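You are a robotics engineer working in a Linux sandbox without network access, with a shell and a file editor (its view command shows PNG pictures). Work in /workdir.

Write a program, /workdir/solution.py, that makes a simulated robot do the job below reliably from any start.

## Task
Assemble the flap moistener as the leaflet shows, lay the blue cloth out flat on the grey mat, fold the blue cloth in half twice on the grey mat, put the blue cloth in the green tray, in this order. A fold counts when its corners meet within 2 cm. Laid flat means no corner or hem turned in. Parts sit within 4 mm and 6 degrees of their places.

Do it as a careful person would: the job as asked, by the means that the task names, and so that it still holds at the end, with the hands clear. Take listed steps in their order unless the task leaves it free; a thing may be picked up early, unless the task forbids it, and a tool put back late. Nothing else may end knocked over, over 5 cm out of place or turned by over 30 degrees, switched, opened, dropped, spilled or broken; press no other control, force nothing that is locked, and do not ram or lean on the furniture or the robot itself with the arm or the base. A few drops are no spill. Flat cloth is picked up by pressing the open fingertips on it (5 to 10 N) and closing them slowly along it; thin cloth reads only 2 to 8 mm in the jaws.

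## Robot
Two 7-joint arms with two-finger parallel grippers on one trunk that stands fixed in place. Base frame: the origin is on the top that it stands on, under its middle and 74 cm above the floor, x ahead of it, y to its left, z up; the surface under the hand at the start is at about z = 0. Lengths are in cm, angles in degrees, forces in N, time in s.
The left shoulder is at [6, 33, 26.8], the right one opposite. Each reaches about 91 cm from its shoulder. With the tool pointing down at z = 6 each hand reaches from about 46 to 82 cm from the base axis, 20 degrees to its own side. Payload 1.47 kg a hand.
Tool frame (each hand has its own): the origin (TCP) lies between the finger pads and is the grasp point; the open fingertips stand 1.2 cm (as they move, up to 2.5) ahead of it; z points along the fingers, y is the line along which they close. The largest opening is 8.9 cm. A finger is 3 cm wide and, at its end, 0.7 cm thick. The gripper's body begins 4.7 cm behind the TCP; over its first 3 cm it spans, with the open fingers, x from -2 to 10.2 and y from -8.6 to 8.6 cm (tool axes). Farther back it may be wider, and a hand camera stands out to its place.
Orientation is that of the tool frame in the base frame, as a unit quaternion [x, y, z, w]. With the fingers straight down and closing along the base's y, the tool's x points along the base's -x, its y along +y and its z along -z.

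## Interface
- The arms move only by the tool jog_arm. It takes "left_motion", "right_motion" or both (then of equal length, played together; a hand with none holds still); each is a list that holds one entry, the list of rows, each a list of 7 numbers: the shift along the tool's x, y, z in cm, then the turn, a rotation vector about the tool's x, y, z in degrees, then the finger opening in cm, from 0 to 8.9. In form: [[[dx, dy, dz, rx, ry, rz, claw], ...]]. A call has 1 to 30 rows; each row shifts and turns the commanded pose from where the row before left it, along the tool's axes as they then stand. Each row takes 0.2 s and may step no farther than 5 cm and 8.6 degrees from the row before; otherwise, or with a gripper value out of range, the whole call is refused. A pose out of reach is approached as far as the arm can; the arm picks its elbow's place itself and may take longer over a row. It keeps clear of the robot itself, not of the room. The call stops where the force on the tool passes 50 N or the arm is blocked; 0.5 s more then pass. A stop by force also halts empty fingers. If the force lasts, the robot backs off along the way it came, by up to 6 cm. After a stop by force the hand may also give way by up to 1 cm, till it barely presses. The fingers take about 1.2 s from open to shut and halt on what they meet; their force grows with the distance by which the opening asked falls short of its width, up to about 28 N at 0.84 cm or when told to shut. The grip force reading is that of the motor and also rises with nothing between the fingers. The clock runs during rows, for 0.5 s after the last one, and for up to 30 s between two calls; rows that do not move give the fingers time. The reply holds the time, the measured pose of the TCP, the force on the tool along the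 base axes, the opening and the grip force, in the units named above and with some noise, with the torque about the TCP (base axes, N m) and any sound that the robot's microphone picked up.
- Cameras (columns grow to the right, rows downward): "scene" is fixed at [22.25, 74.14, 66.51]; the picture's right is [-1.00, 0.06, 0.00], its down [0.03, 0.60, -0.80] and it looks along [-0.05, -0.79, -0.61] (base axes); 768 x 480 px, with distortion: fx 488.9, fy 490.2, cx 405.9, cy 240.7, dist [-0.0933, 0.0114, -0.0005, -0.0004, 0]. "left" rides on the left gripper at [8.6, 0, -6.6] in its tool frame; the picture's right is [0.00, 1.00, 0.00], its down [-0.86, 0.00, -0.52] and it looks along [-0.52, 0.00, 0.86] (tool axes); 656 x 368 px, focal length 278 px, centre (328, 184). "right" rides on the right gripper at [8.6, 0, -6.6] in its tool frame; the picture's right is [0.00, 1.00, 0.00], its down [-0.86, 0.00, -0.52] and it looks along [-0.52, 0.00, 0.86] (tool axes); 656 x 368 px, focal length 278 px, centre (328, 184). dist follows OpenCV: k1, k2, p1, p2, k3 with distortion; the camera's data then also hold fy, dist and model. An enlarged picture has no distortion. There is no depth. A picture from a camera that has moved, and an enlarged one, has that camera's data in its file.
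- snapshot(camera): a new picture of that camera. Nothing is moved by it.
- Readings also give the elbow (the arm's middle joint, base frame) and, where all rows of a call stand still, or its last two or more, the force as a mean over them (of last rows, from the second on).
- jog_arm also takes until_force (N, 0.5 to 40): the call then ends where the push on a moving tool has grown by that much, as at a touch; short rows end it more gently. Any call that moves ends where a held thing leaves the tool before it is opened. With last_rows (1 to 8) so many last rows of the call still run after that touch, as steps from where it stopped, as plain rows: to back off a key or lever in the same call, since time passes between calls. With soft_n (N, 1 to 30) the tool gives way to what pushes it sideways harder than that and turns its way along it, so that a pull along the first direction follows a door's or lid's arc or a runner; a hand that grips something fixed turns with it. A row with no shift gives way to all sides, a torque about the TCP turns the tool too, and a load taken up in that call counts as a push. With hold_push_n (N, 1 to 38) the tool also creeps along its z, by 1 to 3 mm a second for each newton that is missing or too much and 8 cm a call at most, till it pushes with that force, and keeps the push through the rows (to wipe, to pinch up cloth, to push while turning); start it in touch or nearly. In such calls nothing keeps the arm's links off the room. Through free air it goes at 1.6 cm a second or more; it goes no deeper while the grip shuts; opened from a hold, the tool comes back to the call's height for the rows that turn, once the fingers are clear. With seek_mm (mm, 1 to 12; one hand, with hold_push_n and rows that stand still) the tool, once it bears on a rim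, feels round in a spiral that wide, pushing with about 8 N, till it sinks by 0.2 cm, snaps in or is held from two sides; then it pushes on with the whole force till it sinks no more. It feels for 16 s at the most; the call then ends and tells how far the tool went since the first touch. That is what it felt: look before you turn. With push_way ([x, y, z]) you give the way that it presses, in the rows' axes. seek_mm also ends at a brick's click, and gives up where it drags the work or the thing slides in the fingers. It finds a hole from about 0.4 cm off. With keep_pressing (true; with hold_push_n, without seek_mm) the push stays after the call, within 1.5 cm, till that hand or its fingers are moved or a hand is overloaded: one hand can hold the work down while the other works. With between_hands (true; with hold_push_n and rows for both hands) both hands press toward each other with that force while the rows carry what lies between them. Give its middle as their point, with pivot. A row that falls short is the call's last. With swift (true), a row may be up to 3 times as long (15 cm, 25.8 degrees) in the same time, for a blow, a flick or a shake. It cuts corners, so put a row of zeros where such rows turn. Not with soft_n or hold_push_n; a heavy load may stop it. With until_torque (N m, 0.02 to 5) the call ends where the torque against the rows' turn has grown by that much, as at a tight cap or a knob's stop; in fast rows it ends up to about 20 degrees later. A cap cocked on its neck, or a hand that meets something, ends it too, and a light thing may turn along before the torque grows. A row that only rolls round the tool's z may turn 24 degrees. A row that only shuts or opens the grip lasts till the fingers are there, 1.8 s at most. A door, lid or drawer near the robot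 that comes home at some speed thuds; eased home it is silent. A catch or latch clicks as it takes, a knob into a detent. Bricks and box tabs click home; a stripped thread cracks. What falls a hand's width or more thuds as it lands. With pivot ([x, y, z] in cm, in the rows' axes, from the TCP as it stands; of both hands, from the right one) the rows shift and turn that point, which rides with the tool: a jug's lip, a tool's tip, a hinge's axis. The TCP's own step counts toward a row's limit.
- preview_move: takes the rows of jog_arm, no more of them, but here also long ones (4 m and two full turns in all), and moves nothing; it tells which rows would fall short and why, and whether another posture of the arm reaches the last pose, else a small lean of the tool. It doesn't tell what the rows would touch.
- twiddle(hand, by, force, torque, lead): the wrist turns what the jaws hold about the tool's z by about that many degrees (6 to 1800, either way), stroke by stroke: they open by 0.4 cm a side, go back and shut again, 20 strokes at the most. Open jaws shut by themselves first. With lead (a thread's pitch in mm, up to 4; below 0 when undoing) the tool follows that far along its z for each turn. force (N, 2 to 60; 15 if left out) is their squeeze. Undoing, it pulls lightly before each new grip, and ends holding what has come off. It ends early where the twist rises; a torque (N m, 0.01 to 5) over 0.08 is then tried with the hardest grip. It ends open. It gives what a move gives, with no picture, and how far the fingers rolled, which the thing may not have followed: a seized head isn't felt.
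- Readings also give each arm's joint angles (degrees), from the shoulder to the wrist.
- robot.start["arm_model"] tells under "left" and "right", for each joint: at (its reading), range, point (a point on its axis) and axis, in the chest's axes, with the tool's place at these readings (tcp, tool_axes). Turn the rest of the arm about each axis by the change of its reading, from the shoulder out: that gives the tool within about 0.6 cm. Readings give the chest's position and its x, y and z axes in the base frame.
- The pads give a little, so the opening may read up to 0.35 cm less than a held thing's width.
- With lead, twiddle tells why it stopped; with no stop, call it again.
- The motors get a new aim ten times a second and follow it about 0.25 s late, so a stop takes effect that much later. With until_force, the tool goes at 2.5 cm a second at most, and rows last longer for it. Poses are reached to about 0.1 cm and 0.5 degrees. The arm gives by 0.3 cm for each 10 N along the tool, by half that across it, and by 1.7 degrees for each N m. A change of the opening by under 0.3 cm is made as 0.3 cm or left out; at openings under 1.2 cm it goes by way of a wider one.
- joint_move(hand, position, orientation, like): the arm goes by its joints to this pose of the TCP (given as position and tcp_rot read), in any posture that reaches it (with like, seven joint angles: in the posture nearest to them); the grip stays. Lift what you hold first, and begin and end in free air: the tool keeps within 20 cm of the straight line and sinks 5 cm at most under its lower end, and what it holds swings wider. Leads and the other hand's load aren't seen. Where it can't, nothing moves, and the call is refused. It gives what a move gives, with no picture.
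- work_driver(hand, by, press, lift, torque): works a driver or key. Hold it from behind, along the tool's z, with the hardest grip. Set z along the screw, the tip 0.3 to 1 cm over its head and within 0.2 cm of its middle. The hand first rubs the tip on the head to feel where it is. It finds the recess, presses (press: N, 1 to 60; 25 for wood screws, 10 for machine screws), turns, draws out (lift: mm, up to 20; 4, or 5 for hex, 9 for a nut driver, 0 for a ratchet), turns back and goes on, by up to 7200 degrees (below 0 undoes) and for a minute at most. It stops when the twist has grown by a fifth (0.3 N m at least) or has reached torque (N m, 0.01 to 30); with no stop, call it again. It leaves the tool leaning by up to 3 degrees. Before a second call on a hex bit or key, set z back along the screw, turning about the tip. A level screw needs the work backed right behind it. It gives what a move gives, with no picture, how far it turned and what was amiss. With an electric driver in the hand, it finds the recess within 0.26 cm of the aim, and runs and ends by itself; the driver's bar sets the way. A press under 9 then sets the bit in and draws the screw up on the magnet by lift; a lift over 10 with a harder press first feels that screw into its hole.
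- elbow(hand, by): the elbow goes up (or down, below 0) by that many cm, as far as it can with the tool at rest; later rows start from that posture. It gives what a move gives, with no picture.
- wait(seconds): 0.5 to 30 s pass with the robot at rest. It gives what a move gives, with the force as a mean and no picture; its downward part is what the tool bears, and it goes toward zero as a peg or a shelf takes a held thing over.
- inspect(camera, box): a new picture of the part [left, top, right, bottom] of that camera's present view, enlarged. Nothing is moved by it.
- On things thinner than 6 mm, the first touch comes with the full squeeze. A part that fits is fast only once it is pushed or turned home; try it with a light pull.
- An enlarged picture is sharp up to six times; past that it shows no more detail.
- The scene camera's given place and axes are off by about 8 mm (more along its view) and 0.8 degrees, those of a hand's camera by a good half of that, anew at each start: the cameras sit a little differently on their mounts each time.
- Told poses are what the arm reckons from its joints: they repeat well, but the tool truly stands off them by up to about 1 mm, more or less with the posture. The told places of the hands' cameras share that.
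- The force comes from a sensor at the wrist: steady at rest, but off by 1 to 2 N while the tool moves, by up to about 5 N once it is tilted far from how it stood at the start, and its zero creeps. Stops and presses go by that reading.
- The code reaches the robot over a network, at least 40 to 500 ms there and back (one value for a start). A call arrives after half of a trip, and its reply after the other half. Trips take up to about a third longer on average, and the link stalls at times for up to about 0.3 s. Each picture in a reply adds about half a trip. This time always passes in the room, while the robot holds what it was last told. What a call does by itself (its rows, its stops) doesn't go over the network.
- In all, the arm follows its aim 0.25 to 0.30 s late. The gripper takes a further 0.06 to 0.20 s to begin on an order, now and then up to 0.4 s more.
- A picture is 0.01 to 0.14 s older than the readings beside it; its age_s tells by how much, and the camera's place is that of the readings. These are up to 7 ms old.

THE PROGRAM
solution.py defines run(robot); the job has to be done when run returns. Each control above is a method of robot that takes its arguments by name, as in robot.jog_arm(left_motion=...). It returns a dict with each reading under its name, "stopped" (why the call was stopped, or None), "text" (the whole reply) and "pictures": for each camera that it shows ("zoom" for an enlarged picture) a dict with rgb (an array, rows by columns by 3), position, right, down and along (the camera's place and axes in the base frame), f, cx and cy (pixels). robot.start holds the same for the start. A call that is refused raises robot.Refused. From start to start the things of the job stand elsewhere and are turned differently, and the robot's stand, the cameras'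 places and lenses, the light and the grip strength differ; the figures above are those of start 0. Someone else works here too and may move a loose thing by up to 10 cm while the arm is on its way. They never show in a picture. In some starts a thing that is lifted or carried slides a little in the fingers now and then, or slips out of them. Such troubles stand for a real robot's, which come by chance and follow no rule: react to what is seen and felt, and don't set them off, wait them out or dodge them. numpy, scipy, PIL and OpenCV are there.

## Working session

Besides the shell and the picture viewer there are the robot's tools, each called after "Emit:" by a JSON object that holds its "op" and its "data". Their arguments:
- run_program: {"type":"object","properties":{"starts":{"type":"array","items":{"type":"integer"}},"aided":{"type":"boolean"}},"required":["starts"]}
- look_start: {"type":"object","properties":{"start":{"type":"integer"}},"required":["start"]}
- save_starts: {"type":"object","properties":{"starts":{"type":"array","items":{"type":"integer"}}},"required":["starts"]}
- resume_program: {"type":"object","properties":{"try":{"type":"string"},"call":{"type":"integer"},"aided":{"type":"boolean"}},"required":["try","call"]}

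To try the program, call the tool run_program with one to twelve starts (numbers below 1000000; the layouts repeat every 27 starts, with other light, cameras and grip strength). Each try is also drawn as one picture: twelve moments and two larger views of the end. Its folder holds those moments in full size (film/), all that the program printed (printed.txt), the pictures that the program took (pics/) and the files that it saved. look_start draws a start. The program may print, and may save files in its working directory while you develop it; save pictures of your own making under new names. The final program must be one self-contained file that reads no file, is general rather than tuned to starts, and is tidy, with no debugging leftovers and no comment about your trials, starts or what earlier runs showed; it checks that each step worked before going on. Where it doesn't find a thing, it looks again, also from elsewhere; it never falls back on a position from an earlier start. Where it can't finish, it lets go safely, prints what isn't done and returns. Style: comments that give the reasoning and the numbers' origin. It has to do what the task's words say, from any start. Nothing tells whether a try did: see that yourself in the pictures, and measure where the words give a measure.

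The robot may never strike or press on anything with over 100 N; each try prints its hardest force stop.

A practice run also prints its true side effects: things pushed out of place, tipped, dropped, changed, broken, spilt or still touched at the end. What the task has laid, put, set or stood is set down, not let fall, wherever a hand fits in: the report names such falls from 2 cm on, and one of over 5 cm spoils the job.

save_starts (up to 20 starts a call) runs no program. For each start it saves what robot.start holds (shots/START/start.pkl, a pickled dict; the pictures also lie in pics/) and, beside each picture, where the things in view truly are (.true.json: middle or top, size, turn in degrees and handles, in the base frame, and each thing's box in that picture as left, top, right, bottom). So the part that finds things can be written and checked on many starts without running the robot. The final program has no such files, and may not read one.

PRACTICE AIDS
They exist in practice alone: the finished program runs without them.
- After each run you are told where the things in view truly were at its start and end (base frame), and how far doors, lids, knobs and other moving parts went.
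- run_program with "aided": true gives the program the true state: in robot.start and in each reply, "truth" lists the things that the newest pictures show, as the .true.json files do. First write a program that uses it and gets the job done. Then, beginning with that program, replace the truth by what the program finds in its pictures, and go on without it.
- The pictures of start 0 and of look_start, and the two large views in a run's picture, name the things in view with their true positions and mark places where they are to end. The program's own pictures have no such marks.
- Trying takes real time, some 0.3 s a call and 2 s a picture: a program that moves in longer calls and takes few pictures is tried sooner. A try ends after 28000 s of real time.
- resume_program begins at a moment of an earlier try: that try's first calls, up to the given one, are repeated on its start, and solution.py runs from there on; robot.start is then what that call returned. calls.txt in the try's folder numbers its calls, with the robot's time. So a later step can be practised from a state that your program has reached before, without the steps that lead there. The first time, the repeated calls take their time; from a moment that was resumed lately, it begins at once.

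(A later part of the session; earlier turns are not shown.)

```bash
cd /workdir; ls; ls dev; wc -l src/*.py
```

```text
__pycache__
dev
pics
runs
shots
solution.py
src
src_v1
src_v2
src_v3
src_v4
src_v5
src_v6
start0
view
build.sh
capdef.py
capfit.py
caps.py
chk.py
chk2.py
chk3.py
chk4.py
chk5.py
chk6.py
chk7.py
cl.py
cl.sh
clothlog.py
cols.py
crop.py
devlib.py
draw.py
ed.py
exp1.py
exp10.py
exp11.py
exp12.py
exp13.py
exp14.py
exp15.py
exp16.py
exp17.py
exp18.py
exp19.py
exp2.py
exp20.py
exp21.py
exp22.py
exp23.py
exp24.py
exp25.py
exp26.py
exp3.py
exp4.py
exp5.py
exp5lib.py
exp6.py
exp7.py
exp7lib.py
exp8.py
exp9.py
expcommon.py
firsts.py
fl.py
full.py
gaps.py
geo.py
go.sh
go2.sh
guards.py
hangs.py
heaps.py
last.sh
lay2.py
layouts.py
lib0.py
mkstate.py
mont.py
outs.py
raw.py
rect.py
res.sh
res2.sh
seq.py
sheet.py
show.py
state.py
t_feas.py
t_fit.py
t_hems.py
t_home.py
t_ik.py
t_map.py
t_parts.py
t_plan.py
t_prof.py
t_rad.py
t_rad2.py
t_room.py
t_room2.py
t_why.py
t_x.py
tail.py
tops.py
truth.py
v.py
which.py
   137 src/a_head.py
   172 src/b_arm.py
   339 src/c_robot.py
   143 src/d_camera.py
   205 src/e_room.py
   152 src/f_cloth_see.py
   139 src/g_pair.py
   351 src/h_parts.py
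   437 src/i_assemble.py
   503 src/j_cloth.py
   311 src/k_fold.py
    43 src/m_run.py
  2932 total
```

```bash
cd /workdir; cat src/k_fold.py src/m_run.py
```

```text
# ---------------------------------------------------------------------------------------------
# Folding the cloth
# ---------------------------------------------------------------------------------------------

# Pinches for one, two and four layers: the more there are, the more cloth it takes to get the
# undermost off the mat.
FOLD_PINCHES = {1: (4.2, 3.0), 2: (5.8, 3.9), 4: (6.5, 4.5)}
CREASE_PINCH = (4.2, 2.8)
BEYOND = {1: 0.5, 2: 0.3}
TRAY_ON = 0.5
LIMIT = 2.0
AMPLE = 1.3      # a plan with this score needs no bettering


def rectangle_at(middle, along, length, width):
    """The corners of a rectangle, anticlockwise."""
    signs = np.array([(-1, -1), (1, -1), (1, 1), (-1, 1)])
    return middle + signs * (length / 2, width / 2) @ np.array([along, left_of(along)])


def cover_of(quad, count):
    """A grid of points over a rectangle, from edge to edge."""
    return np.linspace(np.linspace(quad[0], quad[1], count),
                       np.linspace(quad[3], quad[2], count), count).reshape(-1, 2)


def normals_of(quad):
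    """The directions from a rectangle's middle to its four sides."""
    return [unit(quad[k] + quad[k - 1] - 2 * quad.mean(axis=0)) for k in range(4)]


def turned(vectors, angle):
    return [way(heading(vector) + angle) for vector in vectors]


class Folder(Spreader):
    """Folds the flat cloth twice and puts it in the tray.

    `ways` are the directions of the folds made so far. The four corners end in a stack in the
    direction of their sum, and a pinch of that stack keeps them together on the way to the tray.
    """

    # A held corner's way over to the opposite one, as shares of the length, of the height that a
    # taut cloth would allow and of the tilt. Staying under that height spares the lower half.
    ARC = ((0.04, 0.2, 0), (0.22, 0.68, 0.15), (0.48, 0.92, 0.4), (0.72, 0.75, 0.7),
           (0.92, 0.3, 0.95), (1, 0, 1))
    # Tilted outward by 35 degrees at the end, the jaws lay the pinched tip down pointing the
    # right way. Where there is no room for that, they tilt less or askew: (cost, outward, aside).
    TILTS = sorted(((35 - tilt) / 35 + abs(aside) / 80, tilt, aside)
                   for tilt in (35, 23, 12, 0) for aside in (0, 14, -14, 28, -28))

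    def __init__(self, rig, mat, centre):
        super().__init__(rig, mat, centre)
        self.begin([])

    def begin(self, ways):
        """Note that the cloth has these folds now, and that nothing has been done to it since."""
        self.ways, self.strokes, self.slides = ways, 0, 0
        self.was_on_mat = self.carried = self.hemmed_in = False

    def size(self):
        """The cloth's extent along the first fold's direction, and across it."""
        return CLOTH_SIDE / np.array([1 + (len(self.ways) > 0), 1 + (len(self.ways) > 1)])

    # ---- plans ----

    def grip_at(self, quad, index, out, crease):
        """The grip on a corner of a cloth that is to be folded toward `out`."""
        corner, middle = quad[index], quad.mean(axis=0)
        edges = [unit(quad[k % 4] - corner) for k in (index + 1, index - 1)]
        if crease is None or (corner - middle) @ crease < 0:
            layers = 1 if crease is None else 2
            return Grip(corner, unit(sum(edges)), FOLD_PINCHES[layers], layers)
        # At the crease the jaws close along it. The hands are 11 cm apart: this one leans away.
        along, across = sorted(edges, key=lambda edge: -abs(edge @ out))
        return Grip(corner + across * 1.8, along, CREASE_PINCH, 2, crease * 18)

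    def arc(self, grip, goal, side, tilt):
        """The spots of a hand that lays one corner on another, lets go and backs off."""
        out, low = -goal.inward, 1.6 + 0.2 * grip.layers
        end, lean = goal.xy + out * BEYOND[grip.layers], grip.lean + tilt @ np.array([out, left_of(out)])
        swing, radius = wrap(heading(out) - heading(grip.inward)), dist(grip.xy, end) / 2
        spots = [Spot(grip.xy + (end - grip.xy) * share, low + height * (radius - low),
                      side + swing * share, 0, grip.lean + (lean - grip.lean) * part, share == 1)
                 for share, height, part in self.ARC]
        back = from_rotvec(at(left_of(lean), 0)) @ UP * 3
        return [*grip.spots(side), *spots, Spot(end, low - 0.4, side + swing, 1.5, lean, True),
                Spot(end + back[:2], low + back[2], side + swing, 1.5, lean, True),
                Spot(end + back[:2], 9, side + swing, 1.5, lean / 2)]

    def arcs(self, arm, grip, goal, floor):
        """(cost, spots) of the best few arcs on which this hand could take that corner over."""
        found = []
        for side in grip.sides:
            if self.planner.plan([{arm: grip.spots(side)[1]}], floor)[1]:
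                arcs = ((cost, self.arc(grip, goal, side, tilt)) for cost, *tilt in self.TILTS)
                found += itertools.islice((
                    (cost, spots) for cost, spots in arcs
                    if self.planner.plan([{arm: spot} for spot in spots[7:10]], floor + cost)[1]), 5)
        return found

    def plan_fold(self, quad, ways, floor):
        """(score, poses, grips, direction) of the best next fold, made with both hands."""
        best, crease = (floor, None, None, None), -ways[0] if ways else None
        for out in [out for out in normals_of(quad) if not ways or abs(out @ crease) < 0.5]:
            order, grips = np.argsort(quad @ out), [self.grip_at(quad, k, out, crease) for k in range(4)]
            goals = {held: next(k for k in order[2:] if (k - held) % 2) for held in order[:2]}
            folded = np.array([(corner + quad[goals.get(k, k)]) / 2 for k, corner in enumerate(quad)])
            astray = 6 * self.off_mat(folded)
            for held in (order[:2], order[1::-1]) if best[0] + astray < AMPLE else ():
                choices = []
                for arm, k in zip(self.arms, held):
                    choices.append(self.arcs(arm, grips[k], grips[goals[k]], best[0] + astray)
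                                   if all(choices) else [])
                for (a, left), (b, right) in sorted(itertools.product(*choices),
                                                    key=lambda pair: pair[0][0] + pair[1][0]):
                    cost = astray + max(a, b) + min(a, b) / 2
                    spots = [dict(zip(self.arms, both)) for both in zip(left, right)]
                    if self.planner.plan(spots[7:8], best[0] + cost + 0.05)[1] is None:
                        continue
                    score, poses = self.planner.plan(spots, best[0] + cost + 0.05)
                    if poses is not None and self.planner.passable(poses):
                        best = (score - cost, poses, dict(zip(self.arms, (grips[k] for k in held))), out)
        return best

    def plan_carry(self, quad, ways, floor):
        """(score, poses, grips, direction) for one hand to take the cloth to the tray.

        It is drawn down along the tray's diagonal, where the jaws have most room to open.
        """
        best, middle, tray = (floor, None, None, None), quad.mean(axis=0), self.rig.obstacles["tray"]
        corner = max(quad, key=lambda corner: corner @ sum(ways))
        grip = Grip(corner, unit(middle - corner), FOLD_PINCHES[4], 4)
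        ahead = dist(grip.xy, middle)
        hang = ahead + dist(corner, middle)
        for arm, side in itertools.product(self.arms, grip.sides):
            lifting = [*grip.spots(side), Spot(grip.xy + grip.inward, 5, side),
                       Spot(grip.xy + grip.inward * hang * 0.6, hang + 4, side)]
            most, lift = self.planner.plan([{arm: spot} for spot in lifting], best[0] + 0.05)
            for onward in turned([tray.axes[:, 0], tray.axes[:, 1], -tray.axes[:, 0],
                                  -tray.axes[:, 1]], 45) if lift else ():
                end = tray.centre[:2] + onward * (ahead + TRAY_ON)
                swing = wrap(heading(onward) - heading(-grip.inward))
                laying = [Spot(end - onward * back, z, side + swing) for back, z in (
                    (hang + 1, hang + 5), (hang + 0.5, hang + 0.5), (0.55 * hang, 0.7 * hang),
                    (2, 5), (0, 1.0))]
                score, lay = self.planner.plan([{arm: spot} for spot in laying], best[0] + 0.05)
                score = min(score, most) - abs(swing) / 400
                if lay is not None and score > best[0]:
                    best = (score, lift + lay, {arm: grip}, onward)
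        return best

    def plan_next(self, quad, ways, floor):
        return (self.plan_carry if len(ways) == 2 else self.plan_fold)(quad, ways, floor)

    def off_mat(self, quad):
        """The share of a rectangle that does not lie on the mat."""
        local = (cover_of(quad, 24) - self.mat[:2]) @ turn(UP, self.mat[2])[:2, :2]
        return float(np.mean((np.abs(local) > np.divide(MAT_SIZE, 2)).any(axis=1)))

    def site(self, now, floor=-4.0):
        """(corners, ways) at the place that best suits the next step; None if none beats `floor`.

        Where the robot stands close to the mat, the part that is to be lifted may have to
        overhang it.
        """
        options, best = [], (floor, None)
        for u, v, angle in itertools.product(range(-20, 21, 2), range(-12, 13, 2),
                                             range(0, 360, 45) if self.ways else (-15, 0, 15)):
            middle, toward = self.on_mat(u, v), self.mat[2] + angle
            place = rectangle_at(middle, way(toward), *self.size())
            swing = wrap(toward - heading(self.ways[0])) if self.ways else 0
            cost = (3 * self.off_mat(place) + dist(middle, now) / 100
                    + (abs(swing) / 300 if self.ways else abs(angle) / 50))
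            options.append((cost, place, turned(self.ways, swing)))
        for cost, place, ways in sorted(options, key=lambda option: option[0]):
            least = max(best[0] + cost + 0.15, -1.5)
            if least > AMPLE or cost > 1.6:
                break
            cover = cover_of(place, 9)
            if self.free(np.c_[cover, np.full(len(cover), 0.5)]) > 1.0:
                score, poses = self.plan_next(place, ways, least)[:2]
                if poses is not None:
                    best = (score - cost, (place, ways))
        return best[1]

    # ---- moves ----

    def fold(self, outline, poses, grips, out):
        """Both hands take the corners of one edge and lay them on those of the opposite one."""
        rig, quad = self.rig, outline.quad()
        self.pinch(grips, poses, outline)
        for arm, grip in grips.items():
            # What was pinched off the planned place is to land mirrored in the fold.
            miss = arm.tips()[:2] - grip.xy
            for pose, share in zip(poses[2:], [share for share, _, _ in self.ARC] + [1] * 3):
                p, r, claw = pose[arm]
                pose[arm] = (p + at(miss - 2 * share * (miss @ out) * out, 0), r, claw)
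        self.begin([*self.ways, out])
        self.centre = quad.mean(axis=0) + out * np.ptp(quad @ out) / 4
        self.lead(poses[2:-3], 2.0)
        # The jaws open only a little, and slowly, so that they do not flick the corners.
        rig.jog({arm: rig.line((arm.aim_p, arm.aim_r, 0), pose, count=4) + [pose] * 2
                 for arm, pose in poses[-3].items()})
        for arm in self.arms:
            arm.busy = False
        rig.move_both(poses[-2:-1], 1.0)
        rig.move_both(poses[-1:])

    def carry(self, outline, poses, grips, onward):
        """One hand takes the stack of corners and draws the cloth down into the tray."""
        arm, ways = next(iter(grips)), self.ways
        self.pinch(grips, poses[:4], outline)
        self.begin([])
        self.lead(poses[2:4], 2.0)
        hanging = np.array([(x, 0, z, 2.0) for x in (-6, 0, 6) for z in (8, 17)])
        self.rig.travel(arm, *poses[4][arm], load=hanging)
        self.centre = self.rig.obstacles["tray"].centre[:2]
        self.lead(poses[5:], 1.5)
        self.release([arm])
        self.begin(turned(ways, heading(onward) - heading(sum(ways))))
        self.was_on_mat = self.carried = True

    def bring(self, outline, place, ways):
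        """Slide the cloth to this place; the first time, to the nearest one wholly on the mat."""
        axes, middle = turn(UP, self.mat[2])[:2, :2], place.mean(axis=0)
        if not self.was_on_mat:
            place = place if ways else rectangle_at(middle, way(self.mat[2]), *self.size())
            most = np.divide(MAT_SIZE, 2) - np.abs((place - middle) @ axes).max(axis=0) - 0.8
            middle = self.mat[:2] + axes @ np.clip((middle - self.mat[:2]) @ axes, -most, most)
        swing = (wrap(heading(ways[0]) - heading(self.ways[0])) if ways else
                 wrap(heading(normals_of(place)[0]) - heading(normals_of(outline.quad())[0]), 90))
        self.slides += 1
        self.slide(outline, middle, swing)
        # A corner that was out of the hands' reach gets its strokes at the new place.
        self.ways, self.strokes = ways, self.strokes * (not self.hemmed_in or self.slides > 2)
        self.hemmed_in = False

    # ---- checks ----

    def misfit(self, outline):
        """By how much the outline's worst side differs from that of the cloth as it should lie."""
        quad = outline.quad()
        first = self.ways[0] if self.ways else normals_of(quad)[0]
        edges = np.roll(quad, -1, axis=0) - quad
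        wanted = [self.size()[int(abs(unit(edge) @ first) < 0.7)] for edge in edges]
        return float(np.abs(sides_of(quad) - wanted).max())

    def neaten(self, outline):
        """Stroke out the corners that may be curled; False once there is no more to be done."""
        quad, self.strokes = outline.quad(), self.strokes + 1
        if not self.ways and self.strokes < 4:
            # A flat corner shows up to 0.6 short.
            done = self.smooth(outline, 0.9 if self.strokes > 1 else 0.65)
            self.hemmed_in = not all(done)
            return any(done)
        if not self.ways or self.strokes > 1:
            return False
        # A curl in an upper layer does not show in the outline: all that were pinched are stroked.
        pinched = sorted(quad, key=lambda corner: -corner @ sum(self.ways))[:3 - len(self.ways)]
        return any([self.stroke(corner, unit(quad.mean(axis=0) - corner), 6.5 + self.carried)
                    for corner in pinched])

    def step(self):
        """Look at the cloth and do the one thing that it needs next; True once it is in the tray."""
        folds = len(self.ways)
        outline = self.look((34, 29.9, 22)[folds], (0.2, 0.4, 0.7)[folds] + 0.4 * self.carried)
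        quad, share = outline.quad(), outline.area / self.size().prod()
        self.ways = [max(normals_of(quad), key=lambda normal: normal @ old) for old in self.ways]
        shapely = share > 0.9 and self.misfit(outline) < (LIMIT if folds else 1.5)
        if shapely and self.neaten(outline):
            return False
        flawed = share < 0.97 or min(map(outline.depth, quad)) < (-2.5 if folds else -1.2)
        if not shapely or (flawed and not self.hemmed_in):
            self.begin([])
            self.open_out(outline)
            return False
        if folds == 2:
            tray = find_tray(self.rig, [])
            self.planner.known.clear()
            if self.carried and tray.inside(quad).min() > 1.0:
                return True
        self.was_on_mat |= not flawed and self.overhang(quad) < (0.3 if self.slides < 2 else 1.5)
        score, *plan = self.plan_next(quad, self.ways, -1.5)
        # A slide has to be worth its while, and more so each time.
        enough = score - 3 * self.off_mat(quad) + 0.25 * (1 + self.slides) ** 2
        better = None if self.carried else self.site(
            outline.centre, enough if self.was_on_mat and plan[0] else -4.0)
        if better is not None:
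            self.bring(outline, *better)
        elif plan[0] is None:
            raise Trouble("the hands have no room for the cloth's next step")
        else:
            (self.carry if folds == 2 else self.fold)(outline, *plan)
        return False

    def put_away(self):
        site = self.site(self.mat[:2])
        if site is not None:
            self.home = site[0].mean(axis=0)
        for _ in range(ROUNDS):
            try:
                if self.step():
                    return
            except Trouble as trouble:
                print(f"cloth: {trouble}; looking again")
                self.put_down()
        raise Trouble("the cloth is not folded in the tray")


ROUNDS = 30


# ---------------------------------------------------------------------------------------------
# The job
# ---------------------------------------------------------------------------------------------

def find_heap(rig, mat, views):
    """The box round the crumpled cloth, as the survey shows it or else as closer views do."""
    for bearing in range(0, 360, 90):
        heap = patch(views, navy, 0.9, 3.3, 70)
        if heap is not None:
            return heap
        views = views + [rig.look_down(Box(mat[:2] + 15 * way(bearing), 0, 20, 20, 0).corners()[::2], 50)]
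    raise Trouble("the cloth is not to be seen")


def hands_clear(rig):
    """Set down whatever is still held, and lift both hands well off the things."""
    for arm in rig.arms.values():
        if arm.busy:
            with contextlib.suppress(Trouble):
                rig.move(arm, at(arm.aim_p, min(arm.aim_p[2], 3)), step=0.5, until_force=4)
            rig.jog({arm: [(arm.aim_p, arm.aim_r, min(arm.opening + 2, FULL_OPEN))]})
        arm.busy = False
        rig.withdraw(arm, 15.0)


def run(robot):
    rig = Rig(robot)
    undone = ["assemble the flap moistener", "lay the cloth flat, fold it and put it in the tray"]
    try:
        mat, views = survey(rig)
        find_tray(rig, views)
        assembly = Assembly(rig, mat, views)
        rig.obstacles["cloth"] = find_heap(rig, mat, views)
        assembly.build()
        undone.pop(0)
        Folder(rig, mat, rig.obstacles.pop("cloth").centre).put_away()
        undone.pop(0)
    except (Trouble, robot.Refused) as trouble:
        print(f"Giving up: {trouble}.")
    hands_clear(rig)
    print("Not done: " + "; ".join(undone) + "." if undone else "Done.")
```

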